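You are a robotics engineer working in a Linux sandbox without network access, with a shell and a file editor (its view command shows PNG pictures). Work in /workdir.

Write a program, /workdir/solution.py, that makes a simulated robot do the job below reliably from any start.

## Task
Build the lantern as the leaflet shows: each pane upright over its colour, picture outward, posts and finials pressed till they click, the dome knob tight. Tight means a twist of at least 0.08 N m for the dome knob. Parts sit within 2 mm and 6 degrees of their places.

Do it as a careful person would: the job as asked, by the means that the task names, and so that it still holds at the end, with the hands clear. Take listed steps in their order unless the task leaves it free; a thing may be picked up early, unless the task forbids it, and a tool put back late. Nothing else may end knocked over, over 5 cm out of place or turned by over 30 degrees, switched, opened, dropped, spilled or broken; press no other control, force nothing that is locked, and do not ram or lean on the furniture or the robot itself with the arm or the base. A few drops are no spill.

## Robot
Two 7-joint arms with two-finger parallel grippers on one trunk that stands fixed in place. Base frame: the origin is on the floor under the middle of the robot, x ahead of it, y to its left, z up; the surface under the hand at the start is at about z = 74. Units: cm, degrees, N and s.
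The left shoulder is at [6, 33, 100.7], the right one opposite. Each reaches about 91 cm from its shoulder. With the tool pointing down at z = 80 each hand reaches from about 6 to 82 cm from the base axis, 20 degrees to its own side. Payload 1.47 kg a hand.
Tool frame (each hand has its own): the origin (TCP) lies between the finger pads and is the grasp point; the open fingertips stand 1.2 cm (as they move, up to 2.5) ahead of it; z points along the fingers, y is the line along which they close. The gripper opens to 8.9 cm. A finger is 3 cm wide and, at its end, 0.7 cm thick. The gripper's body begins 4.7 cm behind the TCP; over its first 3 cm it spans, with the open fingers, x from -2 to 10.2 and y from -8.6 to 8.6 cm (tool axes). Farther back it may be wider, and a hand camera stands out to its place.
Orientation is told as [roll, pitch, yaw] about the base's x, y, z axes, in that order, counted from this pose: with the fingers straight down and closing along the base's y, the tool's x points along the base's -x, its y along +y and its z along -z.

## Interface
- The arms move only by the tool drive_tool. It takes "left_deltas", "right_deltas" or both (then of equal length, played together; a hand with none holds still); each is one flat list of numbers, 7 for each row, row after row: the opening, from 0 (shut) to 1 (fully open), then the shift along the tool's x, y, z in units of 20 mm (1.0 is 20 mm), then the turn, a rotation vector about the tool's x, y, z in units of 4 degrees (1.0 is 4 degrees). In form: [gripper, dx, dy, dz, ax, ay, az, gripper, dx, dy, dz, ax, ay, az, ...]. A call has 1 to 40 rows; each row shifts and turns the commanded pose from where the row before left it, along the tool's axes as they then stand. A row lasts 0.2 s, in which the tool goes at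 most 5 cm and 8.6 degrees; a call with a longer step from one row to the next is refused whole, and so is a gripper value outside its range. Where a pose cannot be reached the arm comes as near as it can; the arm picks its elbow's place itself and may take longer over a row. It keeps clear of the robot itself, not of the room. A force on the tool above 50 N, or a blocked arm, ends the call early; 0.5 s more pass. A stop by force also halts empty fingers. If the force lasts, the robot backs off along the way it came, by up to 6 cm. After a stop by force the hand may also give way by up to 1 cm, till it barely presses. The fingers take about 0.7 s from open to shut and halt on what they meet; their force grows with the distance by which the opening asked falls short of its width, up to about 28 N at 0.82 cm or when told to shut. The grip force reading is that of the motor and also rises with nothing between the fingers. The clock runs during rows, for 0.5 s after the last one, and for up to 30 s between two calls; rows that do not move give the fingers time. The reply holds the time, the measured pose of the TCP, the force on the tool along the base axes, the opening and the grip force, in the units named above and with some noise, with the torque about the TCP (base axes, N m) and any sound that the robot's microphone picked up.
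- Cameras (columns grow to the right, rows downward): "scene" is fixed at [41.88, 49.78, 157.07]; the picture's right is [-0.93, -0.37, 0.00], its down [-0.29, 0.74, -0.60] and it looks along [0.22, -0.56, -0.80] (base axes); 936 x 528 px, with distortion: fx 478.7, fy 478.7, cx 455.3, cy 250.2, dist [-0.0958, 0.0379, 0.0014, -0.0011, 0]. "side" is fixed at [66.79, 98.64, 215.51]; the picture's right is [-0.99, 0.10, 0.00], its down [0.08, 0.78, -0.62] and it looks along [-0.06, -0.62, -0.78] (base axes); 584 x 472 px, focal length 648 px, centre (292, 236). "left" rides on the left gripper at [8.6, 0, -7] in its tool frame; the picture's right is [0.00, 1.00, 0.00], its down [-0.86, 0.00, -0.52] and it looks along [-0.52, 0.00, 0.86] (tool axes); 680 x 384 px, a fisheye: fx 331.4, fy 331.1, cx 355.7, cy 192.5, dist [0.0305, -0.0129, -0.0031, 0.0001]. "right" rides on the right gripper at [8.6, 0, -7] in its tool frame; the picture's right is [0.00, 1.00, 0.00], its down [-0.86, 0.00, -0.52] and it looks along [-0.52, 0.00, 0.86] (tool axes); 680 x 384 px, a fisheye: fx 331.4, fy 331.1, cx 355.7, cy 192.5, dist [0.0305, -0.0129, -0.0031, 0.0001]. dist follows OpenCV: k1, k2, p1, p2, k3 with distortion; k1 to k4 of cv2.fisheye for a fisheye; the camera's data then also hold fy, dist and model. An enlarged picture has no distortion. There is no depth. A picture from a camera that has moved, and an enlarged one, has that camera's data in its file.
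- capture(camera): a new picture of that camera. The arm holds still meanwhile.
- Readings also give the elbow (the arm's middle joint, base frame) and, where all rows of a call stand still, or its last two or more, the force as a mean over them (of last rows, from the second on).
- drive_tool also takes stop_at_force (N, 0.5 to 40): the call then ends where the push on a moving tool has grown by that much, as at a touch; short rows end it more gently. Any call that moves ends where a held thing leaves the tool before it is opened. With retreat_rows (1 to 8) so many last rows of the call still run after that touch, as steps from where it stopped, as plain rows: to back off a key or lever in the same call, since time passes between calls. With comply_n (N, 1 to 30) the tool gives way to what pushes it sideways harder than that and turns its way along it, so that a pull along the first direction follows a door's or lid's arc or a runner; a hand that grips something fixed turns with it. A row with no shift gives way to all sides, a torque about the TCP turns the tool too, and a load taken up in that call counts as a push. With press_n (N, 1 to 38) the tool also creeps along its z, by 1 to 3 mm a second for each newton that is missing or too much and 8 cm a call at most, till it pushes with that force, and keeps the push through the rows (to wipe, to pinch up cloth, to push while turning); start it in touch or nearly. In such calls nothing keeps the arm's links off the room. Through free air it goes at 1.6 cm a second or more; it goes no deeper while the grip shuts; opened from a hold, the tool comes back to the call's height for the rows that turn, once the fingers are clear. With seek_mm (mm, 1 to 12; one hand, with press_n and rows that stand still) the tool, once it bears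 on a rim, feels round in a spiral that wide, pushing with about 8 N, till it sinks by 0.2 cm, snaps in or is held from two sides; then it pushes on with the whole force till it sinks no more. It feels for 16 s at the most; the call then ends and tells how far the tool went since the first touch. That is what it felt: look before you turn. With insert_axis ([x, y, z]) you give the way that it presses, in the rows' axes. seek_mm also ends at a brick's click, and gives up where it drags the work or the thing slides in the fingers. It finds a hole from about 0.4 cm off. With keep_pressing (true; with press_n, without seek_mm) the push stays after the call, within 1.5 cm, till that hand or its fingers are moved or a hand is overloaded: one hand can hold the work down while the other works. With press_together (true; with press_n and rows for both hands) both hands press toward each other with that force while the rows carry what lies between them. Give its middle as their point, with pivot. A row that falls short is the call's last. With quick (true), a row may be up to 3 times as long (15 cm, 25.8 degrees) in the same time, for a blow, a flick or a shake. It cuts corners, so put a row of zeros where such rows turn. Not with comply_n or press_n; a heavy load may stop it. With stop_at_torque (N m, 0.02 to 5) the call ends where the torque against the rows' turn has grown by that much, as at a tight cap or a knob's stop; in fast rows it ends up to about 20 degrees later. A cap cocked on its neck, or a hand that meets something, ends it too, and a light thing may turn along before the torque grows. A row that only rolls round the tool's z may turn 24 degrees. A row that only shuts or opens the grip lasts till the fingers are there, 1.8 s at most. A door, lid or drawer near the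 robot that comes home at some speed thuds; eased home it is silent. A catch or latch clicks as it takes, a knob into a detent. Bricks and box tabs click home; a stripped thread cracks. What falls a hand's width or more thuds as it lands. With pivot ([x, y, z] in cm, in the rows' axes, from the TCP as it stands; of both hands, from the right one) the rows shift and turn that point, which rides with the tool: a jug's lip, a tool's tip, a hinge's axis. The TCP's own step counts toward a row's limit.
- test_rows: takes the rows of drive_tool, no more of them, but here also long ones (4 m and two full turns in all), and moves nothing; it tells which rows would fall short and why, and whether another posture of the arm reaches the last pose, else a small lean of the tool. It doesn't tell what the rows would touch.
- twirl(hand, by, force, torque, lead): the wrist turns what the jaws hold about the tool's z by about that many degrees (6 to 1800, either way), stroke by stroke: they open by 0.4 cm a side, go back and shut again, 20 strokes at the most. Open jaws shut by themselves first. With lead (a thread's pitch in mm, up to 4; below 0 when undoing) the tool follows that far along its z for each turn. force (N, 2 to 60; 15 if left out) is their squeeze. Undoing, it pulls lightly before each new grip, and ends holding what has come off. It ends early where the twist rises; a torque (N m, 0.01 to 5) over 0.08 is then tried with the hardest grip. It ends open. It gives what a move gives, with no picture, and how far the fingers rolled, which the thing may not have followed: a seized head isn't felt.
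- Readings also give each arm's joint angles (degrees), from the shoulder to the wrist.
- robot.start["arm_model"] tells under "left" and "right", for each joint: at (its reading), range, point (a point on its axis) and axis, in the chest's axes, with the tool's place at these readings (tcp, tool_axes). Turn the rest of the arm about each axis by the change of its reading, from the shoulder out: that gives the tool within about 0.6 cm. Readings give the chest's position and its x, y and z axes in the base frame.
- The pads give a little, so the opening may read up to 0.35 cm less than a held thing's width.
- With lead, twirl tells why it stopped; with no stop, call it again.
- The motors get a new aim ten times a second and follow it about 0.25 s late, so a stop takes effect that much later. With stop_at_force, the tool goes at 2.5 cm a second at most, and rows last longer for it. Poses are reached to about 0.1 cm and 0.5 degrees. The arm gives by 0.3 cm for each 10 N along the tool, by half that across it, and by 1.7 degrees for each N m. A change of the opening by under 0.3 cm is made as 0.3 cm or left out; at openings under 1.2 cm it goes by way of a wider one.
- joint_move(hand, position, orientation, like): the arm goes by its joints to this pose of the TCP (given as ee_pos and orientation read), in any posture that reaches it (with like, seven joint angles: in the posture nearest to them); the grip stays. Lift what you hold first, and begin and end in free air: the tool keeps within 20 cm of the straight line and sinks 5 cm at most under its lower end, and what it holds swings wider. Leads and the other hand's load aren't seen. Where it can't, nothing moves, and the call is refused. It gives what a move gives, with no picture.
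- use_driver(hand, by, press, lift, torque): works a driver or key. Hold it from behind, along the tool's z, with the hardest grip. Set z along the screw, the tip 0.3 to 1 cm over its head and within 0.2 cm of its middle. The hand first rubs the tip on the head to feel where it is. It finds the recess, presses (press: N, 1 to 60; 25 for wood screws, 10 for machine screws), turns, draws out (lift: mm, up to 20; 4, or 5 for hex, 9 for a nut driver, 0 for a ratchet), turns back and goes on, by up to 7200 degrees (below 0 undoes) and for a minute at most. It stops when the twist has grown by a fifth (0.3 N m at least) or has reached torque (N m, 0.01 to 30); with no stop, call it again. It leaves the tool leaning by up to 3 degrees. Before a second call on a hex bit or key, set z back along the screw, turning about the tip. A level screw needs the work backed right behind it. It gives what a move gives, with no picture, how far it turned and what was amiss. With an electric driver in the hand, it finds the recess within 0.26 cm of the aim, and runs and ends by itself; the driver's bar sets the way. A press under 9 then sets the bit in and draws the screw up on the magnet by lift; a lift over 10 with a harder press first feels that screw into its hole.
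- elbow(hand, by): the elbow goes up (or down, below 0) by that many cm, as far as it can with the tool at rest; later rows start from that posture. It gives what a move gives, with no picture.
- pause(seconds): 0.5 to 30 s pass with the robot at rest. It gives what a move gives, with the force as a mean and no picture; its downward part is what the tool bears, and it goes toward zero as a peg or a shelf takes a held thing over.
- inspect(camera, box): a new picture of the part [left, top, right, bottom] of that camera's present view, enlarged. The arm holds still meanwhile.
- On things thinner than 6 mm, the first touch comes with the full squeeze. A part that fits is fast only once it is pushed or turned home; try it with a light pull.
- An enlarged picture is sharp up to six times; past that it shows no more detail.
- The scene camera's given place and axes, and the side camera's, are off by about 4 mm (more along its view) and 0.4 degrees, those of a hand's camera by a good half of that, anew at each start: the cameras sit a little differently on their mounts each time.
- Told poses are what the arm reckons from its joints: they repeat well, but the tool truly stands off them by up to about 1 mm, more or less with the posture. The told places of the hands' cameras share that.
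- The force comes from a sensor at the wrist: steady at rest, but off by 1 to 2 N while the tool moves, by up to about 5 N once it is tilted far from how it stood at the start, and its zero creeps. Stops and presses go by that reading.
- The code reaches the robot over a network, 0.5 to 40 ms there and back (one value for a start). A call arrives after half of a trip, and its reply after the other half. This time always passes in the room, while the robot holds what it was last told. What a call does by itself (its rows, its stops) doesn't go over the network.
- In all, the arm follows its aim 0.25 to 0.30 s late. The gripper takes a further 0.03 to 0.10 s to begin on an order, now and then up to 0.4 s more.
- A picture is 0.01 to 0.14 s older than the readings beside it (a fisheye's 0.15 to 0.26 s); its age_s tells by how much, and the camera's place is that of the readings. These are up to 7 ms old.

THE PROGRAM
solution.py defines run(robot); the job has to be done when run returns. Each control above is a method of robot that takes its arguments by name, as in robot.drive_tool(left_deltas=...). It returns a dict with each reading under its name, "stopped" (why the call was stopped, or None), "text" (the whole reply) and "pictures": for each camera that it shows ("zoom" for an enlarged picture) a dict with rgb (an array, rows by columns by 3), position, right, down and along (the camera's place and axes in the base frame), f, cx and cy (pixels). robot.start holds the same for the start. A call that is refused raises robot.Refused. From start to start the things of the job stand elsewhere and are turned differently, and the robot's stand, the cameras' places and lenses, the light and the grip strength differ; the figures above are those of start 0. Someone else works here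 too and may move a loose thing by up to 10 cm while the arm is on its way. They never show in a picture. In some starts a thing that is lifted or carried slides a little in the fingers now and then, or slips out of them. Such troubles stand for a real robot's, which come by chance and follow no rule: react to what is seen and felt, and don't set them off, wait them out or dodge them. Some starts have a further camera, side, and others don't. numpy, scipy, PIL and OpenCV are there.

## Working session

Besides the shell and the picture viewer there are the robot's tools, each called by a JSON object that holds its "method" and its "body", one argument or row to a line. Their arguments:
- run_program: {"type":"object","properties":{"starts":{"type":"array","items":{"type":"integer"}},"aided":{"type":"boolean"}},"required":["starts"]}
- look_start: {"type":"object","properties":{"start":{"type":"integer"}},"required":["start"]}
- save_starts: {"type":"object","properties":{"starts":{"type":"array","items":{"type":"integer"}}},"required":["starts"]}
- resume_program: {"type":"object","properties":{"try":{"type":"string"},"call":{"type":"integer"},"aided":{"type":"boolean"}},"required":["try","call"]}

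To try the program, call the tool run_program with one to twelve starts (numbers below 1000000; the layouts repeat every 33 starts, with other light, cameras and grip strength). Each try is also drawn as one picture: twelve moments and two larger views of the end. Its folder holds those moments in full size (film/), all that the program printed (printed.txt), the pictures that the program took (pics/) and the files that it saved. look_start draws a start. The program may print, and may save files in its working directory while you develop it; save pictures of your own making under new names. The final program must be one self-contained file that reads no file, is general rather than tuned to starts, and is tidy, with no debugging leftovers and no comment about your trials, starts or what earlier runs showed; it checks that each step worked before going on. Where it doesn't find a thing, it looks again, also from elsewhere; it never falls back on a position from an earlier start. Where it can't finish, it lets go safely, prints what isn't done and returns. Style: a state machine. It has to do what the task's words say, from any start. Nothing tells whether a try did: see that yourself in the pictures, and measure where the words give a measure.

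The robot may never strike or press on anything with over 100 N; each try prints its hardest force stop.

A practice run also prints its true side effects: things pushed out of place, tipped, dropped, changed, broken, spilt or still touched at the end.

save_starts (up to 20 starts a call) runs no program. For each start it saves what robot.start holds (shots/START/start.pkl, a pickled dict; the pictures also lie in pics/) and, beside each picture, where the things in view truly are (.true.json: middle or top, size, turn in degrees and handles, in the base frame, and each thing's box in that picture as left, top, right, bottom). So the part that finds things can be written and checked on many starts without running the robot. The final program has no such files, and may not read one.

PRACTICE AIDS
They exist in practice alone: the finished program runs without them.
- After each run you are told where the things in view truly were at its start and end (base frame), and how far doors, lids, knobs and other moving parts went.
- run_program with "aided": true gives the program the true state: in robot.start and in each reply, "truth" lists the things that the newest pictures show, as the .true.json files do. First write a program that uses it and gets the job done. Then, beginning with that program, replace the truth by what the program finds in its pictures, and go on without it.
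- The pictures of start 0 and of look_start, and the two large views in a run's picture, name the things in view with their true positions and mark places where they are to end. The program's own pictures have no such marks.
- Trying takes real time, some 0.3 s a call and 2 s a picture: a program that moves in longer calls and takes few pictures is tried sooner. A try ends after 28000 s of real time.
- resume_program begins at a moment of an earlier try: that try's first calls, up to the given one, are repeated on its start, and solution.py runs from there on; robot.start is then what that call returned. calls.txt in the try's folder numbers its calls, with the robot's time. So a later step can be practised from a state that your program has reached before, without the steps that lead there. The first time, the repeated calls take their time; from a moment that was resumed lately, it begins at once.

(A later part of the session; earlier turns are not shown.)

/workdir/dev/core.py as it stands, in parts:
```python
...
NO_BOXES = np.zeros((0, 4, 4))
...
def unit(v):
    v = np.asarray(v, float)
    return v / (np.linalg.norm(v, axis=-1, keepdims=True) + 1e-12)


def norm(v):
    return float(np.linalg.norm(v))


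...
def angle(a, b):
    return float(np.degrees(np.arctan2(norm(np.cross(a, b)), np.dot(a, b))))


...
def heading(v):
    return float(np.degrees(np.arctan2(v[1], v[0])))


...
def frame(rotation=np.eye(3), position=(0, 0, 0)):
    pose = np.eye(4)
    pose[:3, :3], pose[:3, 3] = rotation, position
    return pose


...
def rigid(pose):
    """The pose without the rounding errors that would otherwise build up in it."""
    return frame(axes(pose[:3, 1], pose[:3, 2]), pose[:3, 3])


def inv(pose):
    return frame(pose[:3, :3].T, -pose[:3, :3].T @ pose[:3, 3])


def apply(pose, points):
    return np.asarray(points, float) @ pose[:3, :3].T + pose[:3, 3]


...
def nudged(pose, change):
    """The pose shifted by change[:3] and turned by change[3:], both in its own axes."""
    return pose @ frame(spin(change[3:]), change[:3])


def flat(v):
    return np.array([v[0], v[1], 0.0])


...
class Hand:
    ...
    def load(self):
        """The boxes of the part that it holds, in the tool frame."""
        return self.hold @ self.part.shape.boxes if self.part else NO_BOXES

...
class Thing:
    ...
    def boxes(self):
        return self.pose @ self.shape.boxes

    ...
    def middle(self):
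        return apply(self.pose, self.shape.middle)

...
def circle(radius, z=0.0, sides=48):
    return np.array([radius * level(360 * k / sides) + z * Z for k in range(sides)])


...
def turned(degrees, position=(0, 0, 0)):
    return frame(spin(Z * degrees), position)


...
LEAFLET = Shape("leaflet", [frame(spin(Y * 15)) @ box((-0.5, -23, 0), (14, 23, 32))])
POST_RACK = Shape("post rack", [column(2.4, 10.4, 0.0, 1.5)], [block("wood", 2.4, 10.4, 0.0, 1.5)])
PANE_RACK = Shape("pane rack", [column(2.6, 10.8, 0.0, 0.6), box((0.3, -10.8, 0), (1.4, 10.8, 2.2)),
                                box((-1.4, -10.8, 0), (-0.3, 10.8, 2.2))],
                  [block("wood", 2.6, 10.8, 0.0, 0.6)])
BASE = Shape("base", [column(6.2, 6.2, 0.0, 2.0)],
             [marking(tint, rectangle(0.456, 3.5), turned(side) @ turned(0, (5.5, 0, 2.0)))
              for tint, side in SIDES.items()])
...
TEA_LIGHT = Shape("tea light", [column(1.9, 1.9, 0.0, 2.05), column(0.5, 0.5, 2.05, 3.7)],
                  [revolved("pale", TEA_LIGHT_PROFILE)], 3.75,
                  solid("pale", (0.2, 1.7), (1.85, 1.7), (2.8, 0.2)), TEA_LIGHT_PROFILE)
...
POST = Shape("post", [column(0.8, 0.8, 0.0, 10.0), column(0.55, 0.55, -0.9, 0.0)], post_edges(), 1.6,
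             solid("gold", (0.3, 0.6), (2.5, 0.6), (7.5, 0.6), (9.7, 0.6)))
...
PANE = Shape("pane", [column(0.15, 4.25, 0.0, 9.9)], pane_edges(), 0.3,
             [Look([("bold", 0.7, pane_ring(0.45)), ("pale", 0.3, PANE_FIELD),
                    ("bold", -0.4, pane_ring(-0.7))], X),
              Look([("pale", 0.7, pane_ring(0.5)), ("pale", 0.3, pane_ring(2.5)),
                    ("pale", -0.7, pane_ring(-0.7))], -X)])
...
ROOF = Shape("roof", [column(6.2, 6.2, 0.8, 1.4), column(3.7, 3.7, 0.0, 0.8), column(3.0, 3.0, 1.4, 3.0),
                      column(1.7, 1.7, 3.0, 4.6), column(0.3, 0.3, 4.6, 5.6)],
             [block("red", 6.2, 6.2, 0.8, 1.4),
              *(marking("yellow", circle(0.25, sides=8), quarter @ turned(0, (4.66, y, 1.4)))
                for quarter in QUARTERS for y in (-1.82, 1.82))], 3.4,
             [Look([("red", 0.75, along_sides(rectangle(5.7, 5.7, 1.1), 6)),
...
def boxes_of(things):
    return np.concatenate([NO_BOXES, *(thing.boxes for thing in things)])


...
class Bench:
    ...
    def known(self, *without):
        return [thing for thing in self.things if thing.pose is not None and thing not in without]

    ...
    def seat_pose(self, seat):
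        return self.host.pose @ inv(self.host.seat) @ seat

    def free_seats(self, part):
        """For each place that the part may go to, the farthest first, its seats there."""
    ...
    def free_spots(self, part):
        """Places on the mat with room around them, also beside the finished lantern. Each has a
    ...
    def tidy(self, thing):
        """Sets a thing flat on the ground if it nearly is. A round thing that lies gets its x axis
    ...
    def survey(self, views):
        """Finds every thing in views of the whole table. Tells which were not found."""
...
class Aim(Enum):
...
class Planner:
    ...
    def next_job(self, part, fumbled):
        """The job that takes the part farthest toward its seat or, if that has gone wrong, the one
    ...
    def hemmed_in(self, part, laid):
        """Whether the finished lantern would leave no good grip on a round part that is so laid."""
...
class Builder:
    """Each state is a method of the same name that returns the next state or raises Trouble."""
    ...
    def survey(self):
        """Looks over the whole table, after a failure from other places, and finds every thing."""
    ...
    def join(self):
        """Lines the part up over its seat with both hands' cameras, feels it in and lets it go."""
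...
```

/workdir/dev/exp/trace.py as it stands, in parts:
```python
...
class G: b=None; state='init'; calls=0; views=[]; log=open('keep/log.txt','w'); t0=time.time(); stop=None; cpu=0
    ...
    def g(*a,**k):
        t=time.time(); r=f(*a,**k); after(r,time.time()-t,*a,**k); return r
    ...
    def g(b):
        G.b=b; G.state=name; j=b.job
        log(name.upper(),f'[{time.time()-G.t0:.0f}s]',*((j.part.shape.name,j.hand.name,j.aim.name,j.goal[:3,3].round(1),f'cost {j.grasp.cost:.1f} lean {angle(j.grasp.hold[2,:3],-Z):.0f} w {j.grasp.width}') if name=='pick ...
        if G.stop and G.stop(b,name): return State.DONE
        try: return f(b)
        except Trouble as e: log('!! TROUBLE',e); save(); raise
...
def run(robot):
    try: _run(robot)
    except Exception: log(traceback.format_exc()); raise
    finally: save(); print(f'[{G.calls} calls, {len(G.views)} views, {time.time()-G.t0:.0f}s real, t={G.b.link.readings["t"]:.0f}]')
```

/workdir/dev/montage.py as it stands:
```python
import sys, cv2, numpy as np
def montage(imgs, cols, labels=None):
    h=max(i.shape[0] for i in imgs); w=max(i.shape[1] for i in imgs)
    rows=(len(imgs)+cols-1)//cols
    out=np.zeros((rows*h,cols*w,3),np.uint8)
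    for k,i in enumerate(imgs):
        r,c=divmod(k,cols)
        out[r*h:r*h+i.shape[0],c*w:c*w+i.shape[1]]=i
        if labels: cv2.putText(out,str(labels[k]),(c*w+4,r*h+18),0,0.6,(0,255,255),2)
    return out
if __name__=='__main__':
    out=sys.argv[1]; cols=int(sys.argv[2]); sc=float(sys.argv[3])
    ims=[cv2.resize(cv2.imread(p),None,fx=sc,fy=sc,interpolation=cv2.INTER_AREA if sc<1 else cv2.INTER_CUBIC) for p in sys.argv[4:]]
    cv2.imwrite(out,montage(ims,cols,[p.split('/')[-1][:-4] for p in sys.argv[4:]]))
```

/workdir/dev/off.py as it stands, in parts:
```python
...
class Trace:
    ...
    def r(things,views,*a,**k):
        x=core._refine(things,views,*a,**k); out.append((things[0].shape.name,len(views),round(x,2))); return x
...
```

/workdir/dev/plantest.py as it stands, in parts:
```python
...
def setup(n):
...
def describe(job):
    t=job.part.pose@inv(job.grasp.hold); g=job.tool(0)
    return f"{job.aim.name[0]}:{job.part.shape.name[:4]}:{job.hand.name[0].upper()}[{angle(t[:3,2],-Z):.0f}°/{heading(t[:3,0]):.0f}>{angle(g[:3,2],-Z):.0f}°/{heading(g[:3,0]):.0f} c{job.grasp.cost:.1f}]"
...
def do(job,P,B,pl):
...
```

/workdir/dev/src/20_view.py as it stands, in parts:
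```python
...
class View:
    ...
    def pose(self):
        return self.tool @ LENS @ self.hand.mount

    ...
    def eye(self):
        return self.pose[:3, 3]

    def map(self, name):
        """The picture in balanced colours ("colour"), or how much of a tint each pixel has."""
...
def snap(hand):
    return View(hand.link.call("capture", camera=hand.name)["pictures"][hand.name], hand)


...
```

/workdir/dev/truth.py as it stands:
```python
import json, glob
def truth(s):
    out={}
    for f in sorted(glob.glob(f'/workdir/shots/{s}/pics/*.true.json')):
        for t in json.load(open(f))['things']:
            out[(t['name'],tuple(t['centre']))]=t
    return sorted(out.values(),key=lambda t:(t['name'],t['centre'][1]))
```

View /workdir/view/a.png

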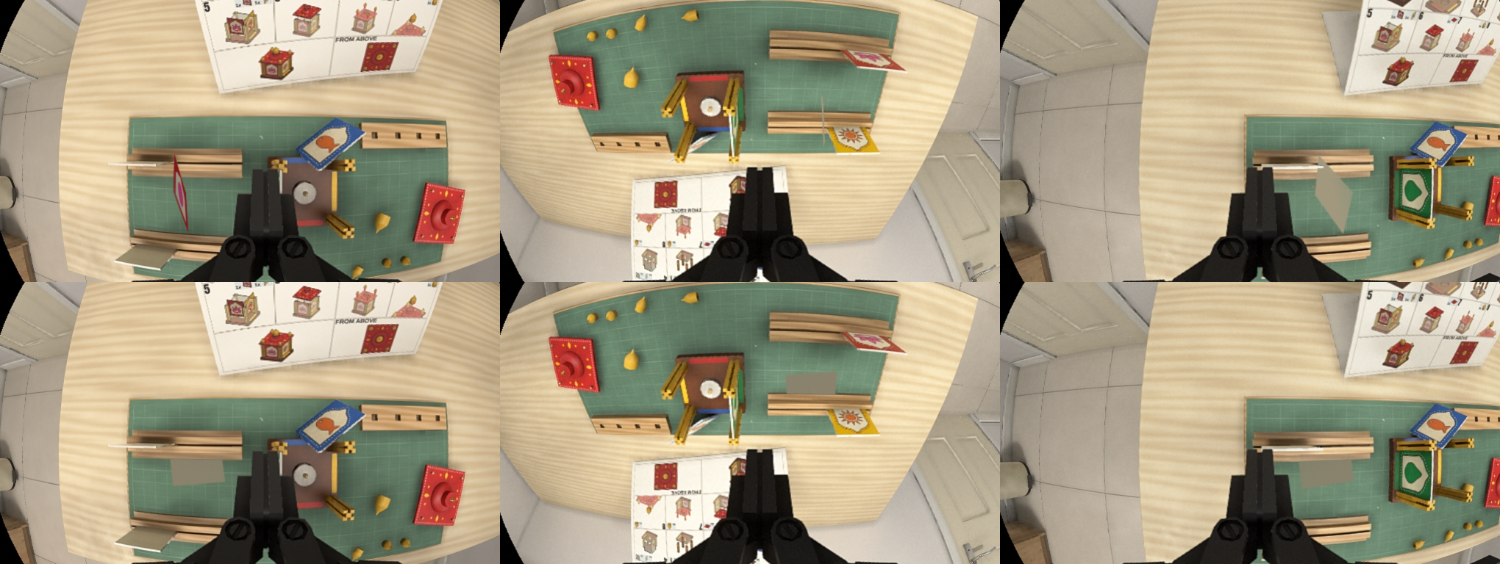

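```bash
cd /workdir && cat dev/plantest.py
```

```text
"""offline: plan every step of every layout with true poses and a kinematic stand-in for the robot"""
import sys; sys.path.insert(0,'/workdir/dev')
from off import *
from truth import truth
import core
class Fake:
    class Refused(Exception): pass
    def __init__(s,n):
        s.start=pickle.load(open(f'/workdir/shots/{n}/start.pkl','rb')); s.r=dict(s.start); s.hands={}; s.tests=0; s.swings=0
    def capture(s,camera): return s.r
    def walk(s,kw):
        (k,rows),=[(k,v) for k,v in kw.items() if k.endswith('deltas')]
        h=s.hands[k[:-7]]; p=h.pose; q=h.joints; worst=0; ok=True
        for r in np.reshape(rows,(-1,7)):
            goal=p@frame(spin(r[4:]*4),r[1:4]*2)
            for g in blend(p,goal,shift=8,turn=20):
                q2=h.chain.solve(g,q)
                if q2 is None: ok=False
                else: q=q2
                if abs(q[6])>195: ok=False
            p=goal
        return h,p,q,r[0],ok
    def drive_tool(s,**kw):
        h,p,q,o,ok=s.walk(kw)
        s.r=dict(s.r); n=h.name
        s.r[n+'_ee_pos']=p[:3,3]; s.r[n+'_orientation']=Rotation.from_matrix(p[:3,:3]@TOOL_DOWN).as_euler('xyz',degrees=True); s.r[n+'_joint angles']=q
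        s.r[n+'_finger_gap']=o*8.9; s.r['stopped']=None
        return s.r
    def joint_move(s,hand,position,orientation,like):
        h=s.hands[hand]; p=frame(Rotation.from_euler('xyz',orientation,degrees=True).as_matrix()@TOOL_DOWN,position); q=h.chain.solve(p,np.array(like,float))
        s.r=dict(s.r); s.r[hand+'_ee_pos']=position; s.r[hand+'_orientation']=orientation; s.r[hand+'_joint angles']=q; s.swings+=1; return s.r
    def test_rows(s,**kw):
        s.tests+=1
        return {'text':'ok' if s.walk(kw)[-1] else 'fall short'}
def LEAF(n,b):
    for t in truth(n):
        if 'leaflet' in t['name']: return t['centre'][0]-8.9-b[0]
    return 23 if n in (11,16,5,15,23,3,25,26,30) else 17
def setup(n):
    F=Fake(n); link=Link(F); B=Bench(); P=Pilot(link,B); F.hands={h.name:h for h in P.hands}
    T=truth(n); g=[t for t in T if t['name']=='green pane'][0]['centre']; b=np.array([round(g[0]+11.2),round(g[1]-16.3),74.8])
    B.base.pose=turned(0,b); B.mat.pose=turned(0,b+[-2.5,0,-0.8]); B.leaflet.pose=turned(0,b+[LEAF(n,b),0,-0.8])
    B.racks[0].pose=turned(0,b+[10,-21.5,0]); B.racks[1].pose=turned(0,b+[-11,21.5,0]); B.racks[2].pose=turned(0,b+[5,21.5,0])
    posts=iter(B.posts); fin=iter(B.finials); rng=np.random.default_rng(n)
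    for t in T:
        c=np.array(t['centre']); nm=t['name']
        if nm=='grooved post': next(posts).pose=turned(0,(*c[:2],76.3))
        elif nm.endswith('pane'): B.panes[nm.split()[0]].pose=turned(180,(*c[:2],75.4))
        elif nm=='lantern roof': B.roof.pose=turned(t['yaw'],(*c[:2],74.8))
        elif nm in('corner finial','dome knob','battery tea light'):
            th={'d':B.knob,'b':B.tea_light}.get(nm[0]) or next(fin)
            R=spin(Z*(t['yaw']+rng.choice([0,90,180,270])))@spin(Y*t['tilt'])
            th.pose=frame(R,c-R@Z*t['size'][2]/2); B.tidy(th)
    return F,link,B,P,Planner(P,B),b
def describe(job):
    t=job.part.pose@inv(job.grasp.hold); g=job.tool(0)
    return f"{job.aim.name[0]}:{job.part.shape.name[:4]}:{job.hand.name[0].upper()}[{angle(t[:3,2],-Z):.0f}°/{heading(t[:3,0]):.0f}>{angle(g[:3,2],-Z):.0f}°/{heading(g[:3,0]):.0f} c{job.grasp.cost:.1f}]"
TOPS=[]
def do(job,P,B,pl):
    h,part,giver=job.hand,job.part,P.holder
    if not h.part:
        h.opening=job.grasp.opening; P.follow(h,job.way); lift=pl.lift(part); grip=part.pose@inv(job.grasp.hold)
        h.drive(blend(h.pose,grip)); h.grip(job.grasp.width)
        h.part,h.hold,h.held_width=part,job.grasp.hold,job.grasp.width
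        if giver: giver.let_go(giver.width+1.6,10)
        else: h.shift(Z*lift)
    low,high=job.heights
    f=P.follow; P.follow=lambda hand,way: (hand.part and TOPS.append(np.mean([heights(w@hand.load)[0]-74.8 for w in way])),f(hand,way))
    try: P.travel(h,job.tool(high),leeway(job.tool(low)))
    finally: P.follow=f
    if job.aim is Aim.OFFER: return
    h.drive(blend(h.pose,job.tool(low))); h.let_go(job.grasp.opening,APPROACH); part.pose=job.goal
    if job.seat is not None: part.seat=job.seat
    elif part.shape.profile and not part.lies: part.pose=levelled(job.goal,74.8)
    B.tidy(part)
def build(part,P,B,pl,out,b,every=False):
    for k in range(5):
        t1=time.time(); j=pl.next_job(part,False); dt=time.time()-t1
        if not j: out.append('NONE:'+part.shape.name+str((part.middle-b).round(0))+f'{dt:.0f}s'); return False
        usual=j.aim is Aim.JOIN and j.grasp.cost<0.1 or j.aim is Aim.SET_DOWN and part.lies and j.grasp.cost<1.2 and angle(j.goal[:3,2],Z)<30
        if every or not usual or dt>4: out.append(describe(j)+(f'{dt:.0f}s' if dt>4 else ''))
        do(j,P,B,pl)
        if j.seat is not None: return True
    out.append('LOOP'); return False
if __name__=='__main__':
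  for n in map(int,sys.argv[1:]):
    F,link,B,P,pl,b=setup(n); out=[]; t0=time.time(); TOPS.clear()
    try:
        for step in B.steps:
            if step is B.posts:
                me=type('X',(),dict(bench=B,planner=pl,detours=collections.Counter()))
                for k in range(12):
                    for small in Builder.candidates(me):
                        if small.shape is POST: j=None; break
                        t1=time.time(); j=pl.next_job(small,False); dt=time.time()-t1
                        out.append(f'{(small.middle-b)[:2].round(0).astype(int)}'+(f'>{"su" if j.goal[2,2]>.8 and small.lies else "mv"}{j.hand.name[0]}{(j.goal[:2,3]-b[:2]).round(0).astype(int)}' if j else 'NONE')+(f'{dt:.0f}s' if dt>3 else ''))
                        me.detours[small]+=1
                        if j: break
                    if not j: break
                    do(j,P,B,pl)
                out.append('||')
            for part in sorted(step,key=lambda p:norm(flat(p.middle))):
                if build(part,P,B,pl,out,b) and HANDLING[part.shape.name].fastened:
                    gs=list(top_grasps(KNOB,[0]) if part is B.knob else pressing_grasps(part.shape)); r=next(pl.grips(part,gs,0.25),None)
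                    if r is None: out.append('NOFASTEN')
                    elif r[1].cost>0: out.append(f'press{r[1].cost*5:.0f}')
    except Trouble as e: out.append(f'TROUBLE {e} {part.shape.name}')
    print(n,b[:2],f'{time.time()-t0:.0f}s tests {F.tests} swings {F.swings} carries {len(TOPS)} h {np.mean(TOPS):.1f}',' '.join(out),flush=True)
```

```bash
cd /workdir && cat > dev/phys.py <<'E'
"""a crude rigid body drop onto static boxes, to get plausible resting poses for planner tests"""
import sys; sys.path.insert(0,'/workdir/dev')
from off import *
def cloud(shape):
    if shape is PANE: return np.array([(0,y,z) for y in np.linspace(-4.1,4.1,10) for z in np.linspace(.15,9.75,12)]),0.15
    if shape.profile:
        pr=list(shape.profile)+([(3.7,0.2)] if shape is TEA_LIGHT else [])
        return np.concatenate([circle(r,z,12) for z,r in pr[::1 if len(pr)<5 else 2]+pr[-1:]]),0.0
    pts=[]
    for b in shape.boxes:
        n=np.maximum(2,np.ceil(np.diag(b)[:3]*2/1.0).astype(int)+1); g=np.array(list(itertools.product(*[np.linspace(-1,1,k) for k in n])))
        pts.append(apply(b,g[(np.abs(g)>.999).sum(1)>=(1 if shape is ROOF else 2)]))
    return np.concatenate(pts),0.0
def drop(shape,pose,boxes,rng,v=np.zeros(3),spinup=1.0,T=2.5):
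    P,rad=cloud(shape); com=P.mean(0) if shape is not TEA_LIGHT else Z*1.0; P=P-com; I=np.diag(((P**2).sum(1)[:,None]-P**2).mean(0))*(0.7 if shape is not PANE else 0.85); Ii=np.linalg.inv(I)
    x=apply(pose,com); R=pose[:3,:3].copy(); v=np.array(v,float); w=rng.normal(size=3)*spinup; size=np.linalg.norm(P,axis=1).max()
    H=np.linalg.norm(boxes[:,:3,:3],axis=1); A=boxes[:,:3,:3]/H[:,None]; C=boxes[:,:3,3]; dt=1/700; still=0
    for step in range(int(T/dt)):
        if step%8==0: near=np.flatnonzero((np.abs(np.einsum('bi,bij->bj',x-C,A))-H<size+2.5).all(1))
        v[2]-=981*dt; r=P@R.T; L=np.einsum('bpi,bij->bpj',(x+r)[None]-C[near,None],A[near]); D=H[near,None]+rad-np.abs(L); d=D.min(-1)
        b,p=np.nonzero(d>-0.0)
        if len(b):
            if len(b)>8: o=np.argsort(-d[b,p]+0.02*rng.random(len(b)))[:8]; b,p=b[o],p[o]
            k=D[b,p].argmin(-1); N=A[near[b],:,k]*np.sign(L[b,p,k])[:,None]; Iw=R@Ii@R.T
            for n,a,dep in zip(N,r[p],d[b,p]):
                S=np.array([[0,-a[2],a[1]],[a[2],0,-a[0]],[-a[1],a[0],0]]); K=np.eye(3)-S@Iw@S; u=v-S@w; un=u@n
                j=(-(1.15 if un<-30 else 1)*un+min(0.15*max(dep-0.01,0)/dt,8))/(n@K@n)
                if j<=0: continue
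                ut=u-un*n; s=np.sqrt(ut@ut)+1e-9; t=ut/s; J=j*n-min(0.6*j,s/(t@K@t))*t; v+=J; w+=Iw@(S@J)
            w*=0.99
        x=x+v*dt; R=cv2.Rodrigues(w*dt)[0]@R
        if step%50==0:
            if step and norm(x-x0)<0.02 and np.abs(R-R0).max()<0.006: break
            x0,R0=x,R
        if x[2]<60: break
    return rigid(frame(R,x-R@com))
E
cat > dev/droptest.py <<'E'
"""offline: droptest.py PARTNAME first count : drop a part on its way, then plan its recovery"""
import sys,copy,os; sys.path.insert(0,'/workdir/dev')
from plantest import *
from phys import drop
def world(B,part): return boxes_of([B.table,B.mat,*B.known(part)])
def scenario(name,seed):
    rng=np.random.default_rng(seed); n=int(rng.integers(33)); F,link,B,P,pl,b=setup(n)
    order=[p for s in B.steps for p in sorted(s,key=lambda p:norm(flat(p.middle)))]; cands=[p for p in order if p.shape.name==name]; part=cands[rng.integers(len(cands))]
    cache=f'/tmp/drops/{name}{seed}.pkl'; os.makedirs('/tmp/drops',exist_ok=True)
    if os.path.exists(cache):
        for t,(p,s) in zip(B.things,pickle.load(open(cache,'rb'))): t.pose,t.seat=p,s
        return n,F,B,P,pl,b,part
    for p in order[:order.index(part)]: p.seat=B.free_seats(p)[0][0]; p.pose=B.seat_pose(p.seat)
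    if order.index(part)>0:
        for p in B.finials+[B.knob]:
            if p.seat is None and (pl.hemmed_in(p,p) or p is part and p.lies): p.pose=turned(0,sorted(B.free_spots(p),key=lambda s:s[0])[rng.integers(4)][1])
    for k in range(4):
        j=pl.next_job(part,False)
        if j is None or j.aim is Aim.JOIN: break
        do(j,P,B,pl)
    if j is None: return None
    ways=[]; f=P.follow; P.follow=lambda h,w:(h.part and ways.append([x@h.hold for x in w]),f(h,w)); do(j,P,B,pl); P.follow=f; part.seat=None
    way=ways[-1]; k=min(len(way)-1,int(rng.uniform(0,1.25)*len(way))); v=(way[min(k+1,len(way)-1)]-way[k])[:3,3]*5
    part.pose=drop(part.shape,nudged(way[k],(0,0,0,*rng.normal(size=3)*2)),world(B,part),rng,v); B.tidy(part)
    pickle.dump([(t.pose,t.seat) for t in B.things],open(cache,'wb'))
    return scenario(name,seed)
def say(part,b):
    R=part.pose; return f'{(part.middle-b).round(1).tolist()} t{part.tilt:.0f} h{heading(R[:3,2]):.0f}'+(f' n{angle(R[:3,0],Z):.0f}' if part.shape is PANE else '')
def recover(B,P,pl,b,part,rng):
    out=[]
    for k in range(7):
        t1=time.time(); j=pl.next_job(part,False); dt=time.time()-t1
        if not j: return out+[f'NONE {dt:.0f}s'],False
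        out.append(describe(j)+(f'{dt:.0f}s' if dt>4 else '')); do(j,P,B,pl)
        if j.seat is not None: return out,True
        if j.aim is not Aim.OFFER and (j.part.fallen or j.part.shape is POST):
            j.part.pose=drop(j.part.shape,j.part.pose,world(B,j.part),rng,spinup=0.1); B.tidy(j.part); out.append(say(j.part,b))
    return out+['LOOP'],False
if __name__=='__main__':
    name=sys.argv[1].replace('_',' '); good=0; seeds=range(int(sys.argv[2]),int(sys.argv[2])+int(sys.argv[3])) if ',' not in sys.argv[2] else [int(x) for x in sys.argv[2].split(',') if x]
    for seed in seeds:
        s=scenario(name,seed)
        if not s: print(seed,'no scenario'); continue
        n,F,B,P,pl,b,part=s; first=say(part,b)
        try: out,ok=recover(B,P,pl,b,part,np.random.default_rng(seed)) if part.middle[2]>70 else (['FLOOR'],False)
        except Trouble as e: out,ok=[f'TROUBLE {e}'],False
        good+=ok; print('ok ' if ok else 'BAD',name,seed,f'L{n}',b[:2].astype(int),f'm{len(B.members)-ok}',first,'|',' '.join(out),flush=True)
    print(good,'of',len(seeds))
E
cat > /tmp/dt.sh <<'E'
#!/bin/bash
# dt.sh NAME count
cd /workdir; export OMP_NUM_THREADS=1 OPENBLAS_NUM_THREADS=1; h=$(($2/2))
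python3 dev/droptest.py $1 0 $h > /tmp/d_$1_1.txt 2>&1 & python3 dev/droptest.py $1 $h $h > /tmp/d_$1_2.txt 2>&1; wait
cat /tmp/d_$1_1.txt /tmp/d_$1_2.txt > /tmp/d_$1.txt
E
chmod +x /tmp/dt.sh; time /tmp/dt.sh pane 24; cut -c1-260 /tmp/d_pane.txt
```

```text
ok  pane 0 L28 [59 -4] m8 [-5.6, 26.9, 1.4] t105 h-3 n15 | O:pane:L[15°/177>65°/90 c3.1] J:pane:R[25°/-0>0°/90 c0.0]
ok  pane 1 L15 [64 -4] m8 [-20.3, 23.3, 0.0] t97 h166 n173 | O:pane:L[7°/-14>90°/90 c4.0] J:pane:R[0°/-0>0°/-90 c0.0]
BAD pane 2 L27 [49 -4] m7 [10.2, 14.4, 1.2] t104 h-26 n16 | NONE 1s
ok  pane 3 L26 [64  1] m6 [-0.3, 5.4, 12.1] t142 h40 n116 | O:pane:R[45°/162>120°/-90 c3.2] J:pane:L[50°/90>0°/-0 c0.0]
/workdir/dev/core.py:403: UserWarning: Gimbal lock detected. Setting third angle to zero since it is not possible to uniquely determine all angles.
  reply = self.link.call("drive_tool", **self.rows(poses[first:first + 41]), **options)
ok  pane 4 L23 [64 -9] m9 [-3.3, 25.6, 0.4] t89 h-178 n177 | O:pane:L[3°/2>90°/90 c4.0] J:pane:R[0°/0>0°/-0 c0.0]
ok  pane 5 L22 [49  1] m9 [-2.5, 21.0, 0.5] t93 h165 n177 | O:pane:L[3°/-15>65°/90 c4.9] J:pane:R[25°/-0>0°/-0 c0.0]
ok  pane 6 L14 [54 11] m8 [-18.8, 10.6, 0.2] t85 h-31 n6 | O:pane:R[6°/-31>90°/90 c4.0] J:pane:L[0°/-180>0°/90 c0.0]
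ok  pane 7 L31 [59 -9] m8 [-4.0, 1.3, 12.1] t91 h-58 n2 | J:pane:R[91°/-168>20°/-90 c3.1]
BAD pane 8 L23 [64 -9] m7 [11.8, -2.2, 0.2] t90 h175 n0 | NONE 0s
BAD pane 9 L13 [64 -4] m9 [-14.0, 5.8, 1.0] t93 h89 n10 | NONE 1s
ok  pane 10 L25 [59 -4] m9 [-2.2, 25.5, 1.1] t80 h31 n12 | O:pane:L[12°/31>90°/-90 c4.0] J:pane:R[0°/-0>0°/180 c0.0]
ok  pane 11 L4 [54 -4] m6 [0.1, 4.9, 7.1] t144 h-113 n122 | O:pane:L[32°/-57>112°/151 c4.4] J:pane:R[50°/-48>0°/-0 c0.0]
9 of 12
BAD pane 12 L20 [54  6] m7 [1.5, 15.4, 2.7] t86 h156 n176 | NONE 1s
BAD pane 13 L29 [64 -4] m9 [9.4, -13.2, 1.6] t90 h180 n0 | NONE 1s
ok  pane 14 L4 [54 -4] m9 [0.3, -4.7, 6.9] t34 h-55 n122 | J:pane:R[32°/57>10°/-0 c1.9]
ok  pane 15 L30 [59  6] m8 [-18.8, 11.9, 0.2] t86 h-51 n6 | O:pane:R[6°/-51>90°/90 c4.9] J:pane:L[0°/-180>0°/90 c0.0]
ok  pane 16 L17 [64 -9] m8 [-17.5, 25.9, 0.8] t108 h165 n162 | O:pane:L[18°/-15>90°/90 c4.0] J:pane:R[0°/-0>0°/-90 c0.0]
ok  pane 17 L24 [59 -4] m9 [-16.2, 1.3, 1.9] t110 h123 n24 | O:pane:L[24°/-57>65°/90 c3.1] J:pane:R[25°/0>0°/180 c0.0]
BAD pane 18 L29 [64 -4] m7 [-2.7, 10.0, 1.1] t90 h-1 n166 | NONE 1s
BAD pane 19 L19 [64  1] m7 [-9.1, 3.6, 2.1] t90 h-68 n29 | NONE 1s
/workdir/dev/core.py:403: UserWarning: Gimbal lock detected. Setting third angle to zero since it is not possible to uniquely determine all angles.
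  reply = self.link.call("drive_tool", **self.rows(poses[first:first + 41]), **options)
ok  pane 20 L29 [64 -4] m7 [-13.6, 13.1, 2.0] t102 h126 n19 | O:pane:L[19°/-54>90°/90 c4.9] J:pane:R[20°/0>20°/-90 c2.4]
BAD pane 21 L9 [59  1] m9 [-0.8, 1.6, 10.2] t34 h-176 n64 | NONE 1s
BAD pane 22 L25 [59 -4] m7 [-12.4, 2.6, 0.2] t90 h173 n0 | NONE 1s
ok  pane 23 L1 [64  6] m8 [-21.0, 22.6, -0.1] t97 h-179 n173 | O:pane:R[7°/1>90°/-90 c3.6] J:pane:L[0°/-0>0°/90 c0.0]
6 of 12
real	0m25.756s
user	0m44.168s
sys	0m0.336s
```

```bash
cd /workdir && cat > dev/showdrop.py <<'E'
import sys; sys.path.insert(0,'/workdir/dev')
from droptest import *
def render(B,part,b,extra=NO_BOXES,px=380,span=46,label=''):
    """oblique view from the robot's side, ray cast"""
    c=flat(part.middle)*0.7+flat(b)*0.3+Z*77; look=unit((0.35,0.12,-1)); right=unit(np.cross(look,Z)); down=np.cross(look,right)
    u=(np.arange(px)/px-.5)*span; O=(c-60*look+u[None,:,None]*right+u[:,None,None]*down).reshape(-1,3); best=np.full(len(O),1e9); im=np.zeros((len(O),3))
    items=[(bx,(170,200,225)) for bx in B.table.boxes]+[(bx,(100,130,90)) for bx in B.mat.boxes]+[(bx,(90,90,90)) for bx in extra]
    for t in B.known(): items+=[(bx,(255,80,255) if t is part else {PANE:(230,230,230),ROOF:(40,40,200),BASE:(50,70,110),POST_RACK:(110,160,210),PANE_RACK:(110,160,210),LEAFLET:(250,250,250),TEA_LIGHT:(250,250,250)}.get(t.shape,(30,190,240))) for bx in t.boxes]
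    for bx,col in items:
        M=np.linalg.inv(bx); s=O@M[:3,:3].T+M[:3,3]; d=M[:3,:3]@look+1e-9; t1,t2=(-1-s)/d,(1-s)/d; lo=np.minimum(t1,t2); tn=lo.max(1); hit=(tn<np.maximum(t1,t2).min(1))&(tn<best)
        sh=0.45+0.55*np.abs(unit(bx[:3,:3].T)@unit((0.3,-0.45,-1))); best[hit]=tn[hit]; im[hit]=sh[lo[hit].argmax(1)][:,None]*col
    im=im.reshape(px,px,3).astype(np.uint8); cv2.putText(im,label,(4,16),0,0.5,(0,0,0),2); return im
if __name__=='__main__':
    ims=[]
    for seed in map(int,sys.argv[2:]):
        n,F,B,P,pl,b,part=scenario(sys.argv[1].replace('_',' '),seed); ims.append(render(B,part,b,px=300,label=f'{seed} b{b[:2].astype(int)}'))
    cv2.imwrite('/workdir/view/a.png',montage(ims,5))
E
sed -i 's/^import sys,copy,os;/import sys,copy,os,warnings; warnings.simplefilter("ignore");/' dev/droptest.py; /tmp/dt.sh pane 60; grep -c ^ok /tmp/d_pane.txt; grep BAD /tmp/d_pane.txt | cut -c1-120;  python3 dev/showdrop.py pane $(grep BAD /tmp/d_pane.txt | cut -d' ' -f3 | head -20)
```

```text
35
BAD pane 2 L27 [49 -4] m7 [10.2, 14.4, 1.2] t104 h-26 n16 | NONE 1s
BAD pane 8 L23 [64 -9] m7 [11.8, -2.2, 0.2] t90 h175 n0 | NONE 1s
BAD pane 9 L13 [64 -4] m9 [-14.0, 5.8, 1.0] t93 h89 n10 | NONE 1s
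BAD pane 12 L20 [54  6] m7 [1.5, 15.4, 2.7] t86 h156 n176 | NONE 1s
BAD pane 13 L29 [64 -4] m9 [9.4, -13.2, 1.6] t90 h180 n0 | NONE 1s
BAD pane 18 L29 [64 -4] m7 [-2.7, 10.0, 1.1] t90 h-1 n166 | NONE 1s
BAD pane 19 L19 [64  1] m7 [-9.1, 3.6, 2.1] t90 h-68 n29 | NONE 1s
BAD pane 21 L9 [59  1] m9 [-0.8, 1.6, 10.2] t34 h-176 n64 | NONE 1s
BAD pane 22 L25 [59 -4] m7 [-12.4, 2.6, 0.2] t90 h173 n0 | NONE 1s
BAD pane 24 L12 [59  1] m7 [8.6, 13.9, 1.7] t80 h129 n164 | NONE 0s
BAD pane 26 L28 [59 -4] m7 [-8.0, 11.8, 1.9] t74 h159 n163 | NONE 1s
BAD pane 27 L0 [59  1] m8 [-12.0, 22.7, 2.3] t90 h1 n0 | NONE 1s
BAD pane 30 L3 [54  1] m6 [3.1, 10.1, 1.8] t90 h0 n156 | NONE 1s
BAD pane 31 L18 [49 -4] m9 [2.1, -2.8, 7.5] t28 h-38 n114 | NONE 1s
BAD pane 35 L3 [54  1] m7 [11.1, -0.1, 0.9] t78 h-143 n14 | NONE 1s
BAD pane 36 L12 [59  1] m6 [-6.0, 12.1, 1.5] t80 h127 n167 | NONE 1s
BAD pane 39 L32 [59 -4] m8 [-12.6, 22.1, 2.2] t65 h-6 n25 | NONE 1s
BAD pane 40 L18 [49 -4] m8 [-1.5, -1.1, 5.0] t127 h-131 n143 | NONE 1s
BAD pane 42 L2 [54 -4] m9 [-0.1, -2.3, 12.1] t95 h104 n6 | TROUBLE the right arm has no room to unwind
BAD pane 44 L22 [49  1] m6 [-0.8, 7.9, 4.2] t109 h93 n137 | NONE 1s
BAD pane 45 L30 [59  6] m8 [-1.0, -0.5, 5.1] t105 h-76 n31 | NONE 1s
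BAD pane 46 L16 [54  6] m9 [-1.2, 11.2, 2.6] t91 h-143 n5 | NONE 1s
BAD pane 49 L1 [64  6] m7 [-8.4, 11.5, 1.8] t90 h87 n24 | NONE 1s
BAD pane 53 L24 [59 -4] m6 [-2.6, 13.1, 0.2] t90 h1 n0 | NONE 1s
BAD pane 54 L10 [49  1] m6 [2.7, 8.1, 4.3] t31 h-90 n59 | NONE 1s
```

View /workdir/view/a.png

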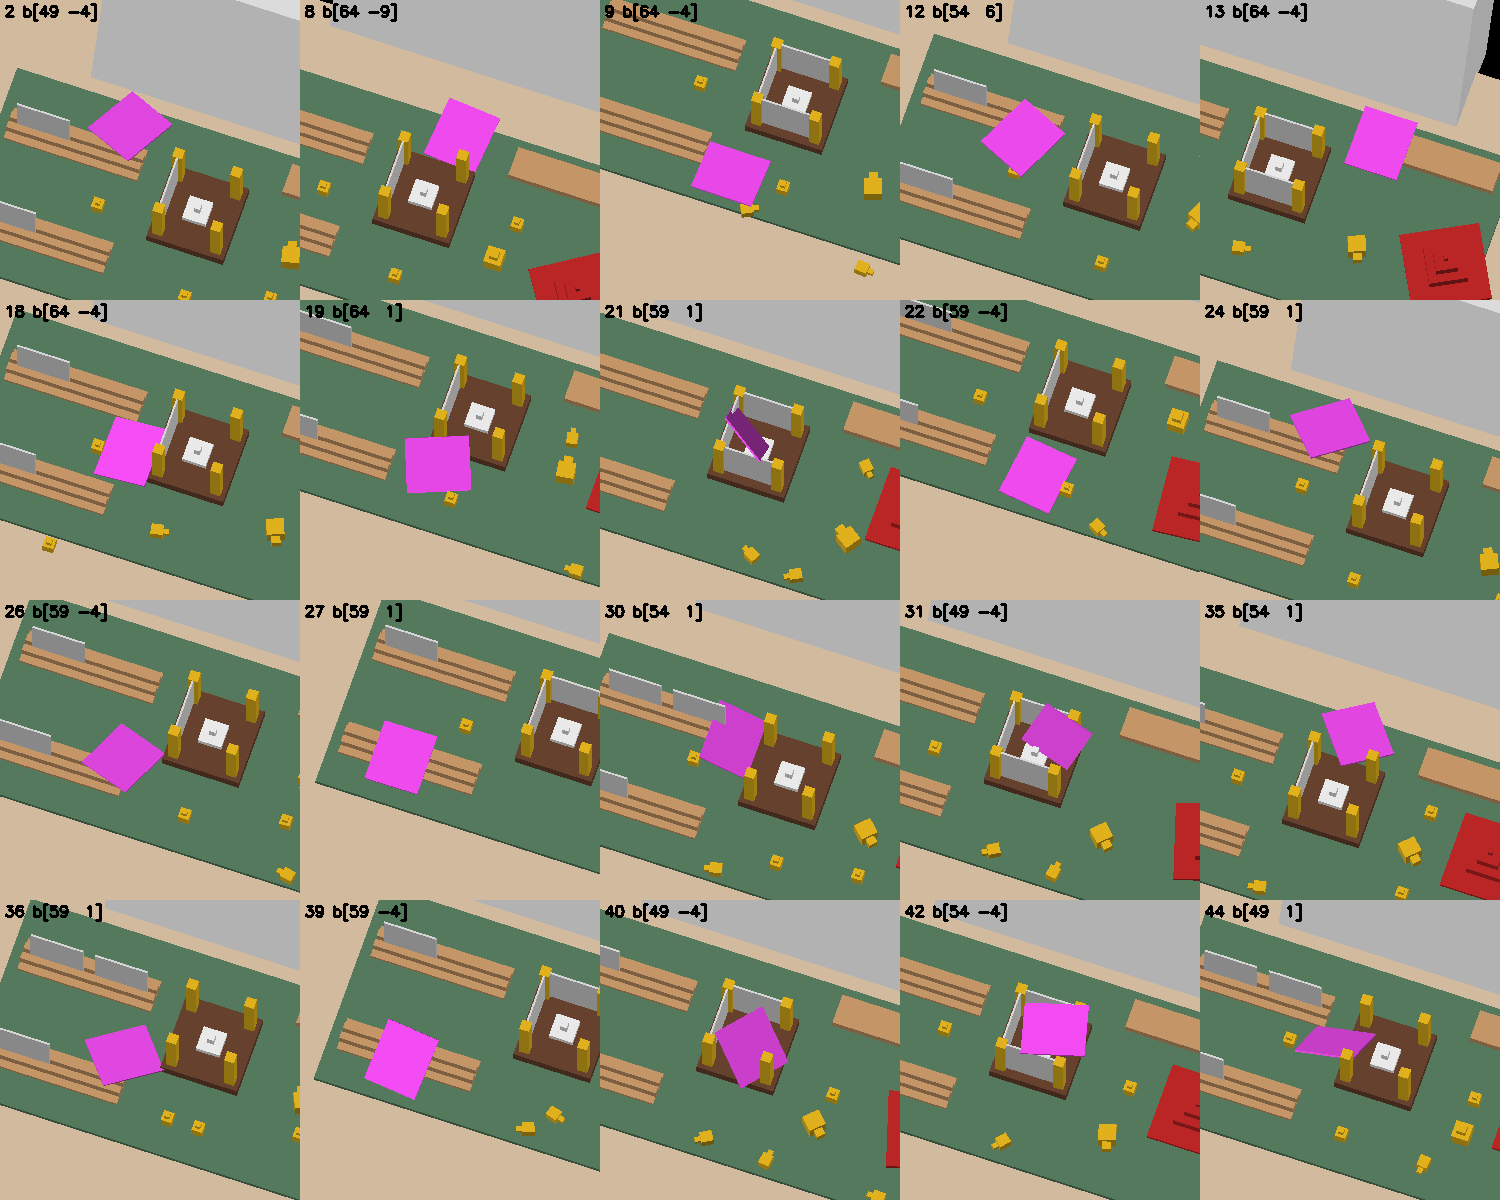

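```bash
cd /workdir && ls dev/exp; cat dev/build.py; head -c 1500 dev/exp/res*.py; grep -n "" runs/027_start409/calls.txt | sed -n '384,392p' | cut -c1-150
```

```text
calib.py
dbg.py
drop.py
edge.py
gather.py
geom.py
limit.py
phys1.py
phys2.py
phys3.py
phys4.py
phys5.py
surveyonly.py
t1.py
trace.py
"""python3 dev/build.py [experiment.py]: joins dev/src/*.py (and an experiment) into solution.py"""
import glob, sys
text=''.join(open(f).read() for f in sorted(glob.glob('/workdir/dev/src/*.py')))
open('/workdir/dev/core.py','w').write(text)
for extra in sys.argv[1:]:
    text+='\n\n'+open(extra).read()
open('/workdir/solution.py','w').write(text.rstrip()+'\n')
compile(text,'solution.py','exec')
384:384 617.9 s drive_tool
385:385 618.0 s test_rows
386:386 621.6 s drive_tool
387:387 623.0 s drive_tool
388:388 623.9 s drive_tool
389:389 624.9 s drive_tool
390:390 626.3 s drive_tool
391:391 627.7 s drive_tool
392:392 629.0 s drive_toolhead: cannot open 'dev/exp/res*.py' for reading: No such file or directory
```

```bash
cd /workdir && cat > dev/exp/resume.py <<'E'
# practice only: takes the bench from an earlier trace; /tmp/resume holds: folder call until [failures]
_folder,_call,_until,*_rest=open('/tmp/resume').read().split(); _call=int(_call)
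def _run(robot):
    if 'arm_model' not in robot.start: robot.start['arm_model']=pickle.load(open('/workdir/shots/0/start.pkl','rb'))['arm_model']
    d=pickle.load(open(f'/workdir/runs/{_folder}/keep/trace.pkl','rb')); snap=next((v['snap'] for v in d['views'] if v['snap']['call']>_call),d['last'])
    b=G.b=Builder(robot); B=b.bench; b.calibrated=True
    for t,(p,s) in zip((B.table,B.mat,*B.things),snap['things']): t.pose,t.seat=p,s
    for t,f in zip(B.things,snap['fast']): t.fast=f
    for h in b.pilot.hands: h.mount,h.gain=snap['hands'][h.name]['mount'],snap['hands'][h.name]['gain']
    goal=len(B.members)+int(_until); G.stop=lambda b,name: name in('choose','recover') and (len(B.members)>=goal and all(p.fast for p in B.members) or b.failures>=int((_rest or [4])[0]))
    b.failures=1; first=[1]; survey=b.survey
    b.survey=lambda: (first and first.pop() and b.recover(),survey())[1]
    b.run()
E
echo "027_start409 388 1" > /tmp/resume; python3 dev/build.py dev/exp/trace.py dev/exp/resume.py
```

```text
(no output)
```

{"method": "resume_program", "body": {
  "try": "027_start409",
  "call": 388
}}

```text
start 409: the program ran to its end; ended at 884 s after 123 calls; force stops 0; side effects: none; picture: runs/028_start409/film.png
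truly, at the start (base frame, cm): battery tea light middle [47.5, -15.3, 76.6], turned 77.0 degrees; blue pane middle [68.8, 12.3, 80.3], turned -90.0 degrees; green pane middle [52.8, 12.3, 80.3], turned -90.0 degrees; yellow pane middle [68.8, 22.7, 80.3], turned -90.0 degrees; red pane middle [52.8, 22.7, 80.3], turned -90.0 degrees; lantern roof middle [59.5, -35.5, 77.6], turned -88.0 degrees; grooved post middle [74.0, -17.7, 80.8], turned -90.0 degrees; grooved post middle [74.0, -22.9, 80.8], turned -90.0 degrees; grooved post middle [74.0, -28.1, 80.8], turned -90.0 degrees; grooved post middle [74.0, -33.3, 80.8], turned -90.0 degrees; corner finial middle [42.2, -22.6, 74.9], turned -4.0 degrees; corner finial middle [53.6, -1.0, 75.7], turned 79.0 degrees; corner finial middle [49.8, -39.2, 74.9], turned -94.0 degrees; corner finial middle [45.5, -2.8, 75.7], turned 28.0 degrees; dome knob middle [55.2, -19.5, 76.2], turned 109.0 degrees; front pane rack middle [53.0, 17.5, 75.9], turned -90.0 degrees
truly, at the end (base frame, cm): battery tea light middle [64.0, -4.0, 77.6], turned -162.0 degrees; blue pane middle [69.3, 12.4, 80.3], turned -90.0 degrees; green pane middle [64.7, 11.5, 76.2], turned 0.0 degrees; yellow pane middle [69.0, 22.7, 80.3], turned -90.0 degrees; red pane middle [52.8, 22.7, 80.3], turned -90.0 degrees; lantern roof middle [59.5, -35.5, 77.6], turned -88.0 degrees; grooved post middle [68.7, 0.8, 81.3], turned 180.0 degrees; grooved post middle [68.7, -8.6, 81.3], turned 0.0 degrees; grooved post middle [59.3, 0.8, 81.3], turned 0.0 degrees; grooved post middle [59.3, -8.6, 81.3], turned 0.0 degrees; corner finial middle [42.2, -22.6, 74.9], turned -4.0 degrees; corner finial middle [50.3, -6.9, 76.2], turned -135.0 degrees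; corner finial middle [49.8, -39.2, 74.9], turned -94.0 degrees; corner finial middle [45.5, -2.8, 75.7], turned 28.0 degrees; dome knob middle [55.2, -19.5, 76.2], turned 109.0 degrees; back pane rack middle [69.0, 17.5, 75.9], turned -90.0 degrees
choose: the pane is not to be seen or not to be gripped
choose: the pane is not to be seen or not to be gripped
choose: the pane is not to be seen or not to be gripped
[123 calls, 27 views, 968s real, t=884]
```

```bash
cd /workdir && for p in post finial dome_knob tea_light roof; do /tmp/dt.sh $p 40; echo $p $(grep -c ^ok /tmp/d_$p.txt); grep -v "^ok\| of " /tmp/d_$p.txt | cut -c1-170 | head -12; done
```

```text
post 26
BAD post 3 L26 [64  1] m2 [9.0, 10.0, 0.8] t90 h95 | NONE 2s
BAD post 5 L22 [49  1] m5 [5.5, -14.1, 0.8] t90 h66 | NONE 1s
BAD post 6 L14 [54 11] m4 [7.1, -8.6, 0.8] t90 h8 | NONE 1s
BAD post 7 L31 [59 -9] m4 [-7.5, 10.7, 0.8] t90 h91 | NONE 2s
BAD post 9 L13 [64 -4] m5 [-3.2, 0.4, 2.8] t90 h79 | NONE 1s
BAD post 11 L4 [54 -4] m2 [-0.1, 8.7, 0.8] t90 h168 | NONE 3s
BAD post 14 L4 [54 -4] m5 [-11.3, -5.5, 1.7] t99 h-176 | NONE 2s
BAD post 15 L30 [59  6] m4 [7.1, -8.1, 0.8] t90 h-5 | NONE 1s
BAD post 19 L19 [64  1] m3 [5.3, -15.3, 0.8] t90 h-105 | NONE 2s
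BAD post 25 L16 [54  6] m2 [3.2, -8.0, 0.8] t90 h-172 | NONE 3s
BAD post 27 L0 [59  1] m4 [14.7, -17.8, 0.5] t93 h79 | NONE 1s
BAD post 29 L30 [59  6] m2 [8.2, -3.6, 0.8] t90 h-106 | NONE 2s
Still running in the background as job /tmp/bash_jobs.1000/f88f282c6ddb (pid 2818).
```

```bash
cd /workdir && tail -n 8 /tmp/d_finial_1.txt /tmp/d_finial_2.txt | cut -c1-220; ps aux | grep droptest | head -3
```

```text
==> /tmp/d_finial_1.txt <==
ok  finial 6 L14 [54 11] m13 [-10.4, -6.9, 1.0] t0 h12 | J:fini:L[10°/-180>10°/-34 c1.2]
BAD finial 7 L31 [59 -9] m13 [-0.3, -16.3, 1.0] t119 h-25 | S:fini:R[14°/-25>15°/35 c2.9]6s [-5.0, -14.6, 1.0] t120 h35 S:fini:R[15°/35>45°/95 c3.9]7s [-14.1, -1.4, 1.0] t119 h69 S:fini:L[31°/-111>10°/-111 c6.0]10s [-2.6
BAD finial 8 L23 [64 -9] m12 [5.3, -26.1, 1.0] t119 h-142 | S:fini:R[1°/38>30°/-82 c3.6]6s [-14.2, -1.4, 1.0] t119 h71 S:fini:R[14°/71>15°/71 c2.9]9s [-13.6, 3.7, 1.0] t119 h45 S:fini:R[1°/45>30°/-75 c3.1]8s [-13.7, -3.7
BAD finial 9 L13 [64 -4] m14 [-15.1, -24.5, 1.0] t119 h173 | S:fini:R[1°/-7>30°/173 c3.1]8s [-0.3, -14.6, 1.0] t119 h-34 S:fini:R[14°/-34>15°/86 c2.9]5s [-12.9, 1.1, 1.0] t119 h112 S:fini:R[14°/112>15°/-8 c2.9]10s [-0.5,
BAD finial 10 L25 [59 -4] m14 [2.0, -25.7, 1.0] t119 h78 | S:fini:R[14°/78>15°/18 c2.9]8s [1.4, -14.2, 1.0] t119 h-8 S:fini:R[14°/-8>15°/52 c2.9]5s [-12.4, 5.6, 1.0] t119 h77 S:fini:L[31°/-103>10°/-163 c6.0]8s [-2.3, 14.
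ok  finial 11 L4 [54 -4] m11 [-6.3, -22.2, 2.4] t0 h95 | J:fini:R[0°/-30>0°/-0 c0.0]
BAD finial 12 L20 [54  6] m12 [-11.5, -15.0, 1.0] t119 h108 | NONE 12s
BAD finial 13 L29 [64 -4] m14 [4.1, -28.7, 1.0] t119 h-15 | S:fini:R[14°/-15>15°/105 c3.4]5s [-14.3, 1.0, 1.0] t119 h77 S:fini:R[14°/77>15°/77 c2.9]10s [-12.7, -1.5, 1.0] t119 h104 S:fini:R[14°/104>15°/44 c2.9]11s [-12.3

==> /tmp/d_finial_2.txt <==
BAD finial 26 L28 [59 -4] m12 [-7.7, 18.3, 1.0] t120 h-106 | NONE 11s
BAD finial 27 L0 [59  1] m13 [-16.8, -6.6, 1.0] t119 h-12 | S:fini:R[14°/-12>15°/-12 c2.9]10s [-2.5, -15.8, 1.0] t119 h15 S:fini:R[1°/15>30°/75 c3.1]7s [-12.7, 3.5, 1.0] t119 h100 S:fini:R[14°/100>15°/100 c3.4]10s [-13.2
BAD finial 28 L21 [59 -9] m14 [-10.6, -38.4, 0.2] t119 h136 | S:fini:R[1°/-44>30°/-44 c3.1]8s [-7.8, -14.4, 1.0] t119 h143 S:fini:R[14°/143>15°/83 c2.9]11s [-8.9, -16.4, 1.0] t119 h110 S:fini:R[14°/110>15°/-70 c2.9]11s [
ok  finial 29 L30 [59  6] m11 [-0.0, -21.5, 1.0] t0 h108 | J:fini:R[0°/30>0°/58 c0.0]
BAD finial 30 L3 [54  1] m11 [5.9, -27.8, 1.0] t119 h145 | NONE 10s
BAD finial 31 L18 [49 -4] m14 [-8.3, -32.2, 2.4] t120 h-18 | NONE 15s
ok  finial 32 L28 [59 -4] m11 [-20.0, -14.5, 0.2] t0 h17 | J:fini:R[10°/-0>10°/-101 c1.9]
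BAD finial 33 L29 [64 -4] m12 [-7.3, -19.7, 1.0] t119 h84 | S:fini:R[14°/-96>15°/-96 c3.4]9s [-12.9, 1.1, 1.0] t119 h109 S:fini:R[14°/109>15°/49 c2.9]10s [-12.4, 5.5, 1.0] t119 h75 S:fini:L[31°/-105>10°/-105 c6.0]9s [-12
agent     2849  0.0  0.0   4320  2672 ?        S    03:54   0:00 grep droptest
```

```bash
kill -- -$(cat /tmp/bash_jobs.1000/f88f282c6ddb/pid); cd /workdir; grep -h "found finial\|found dome" runs/02[2-7]*/keep/log.txt | sed 's/.*found \(.*\) \[.*tilt \([0-9]*\).*/\1 \2/' | awk '{t=int(($NF+2)/5)*5; $NF=""; print $0,t}' | sort | uniq -c; python3 dev/showdrop.py post $(grep BAD /tmp/d_post.txt | cut -d' ' -f3 | head -15)
```

```text
      5 dome knob  0
      1 dome knob  100
      3 dome knob  85
     11 dome knob  90
     54 finial  0
      8 finial  115
      1 finial  5
     12 finial  85
     89 finial  90
      3 finial  95
```

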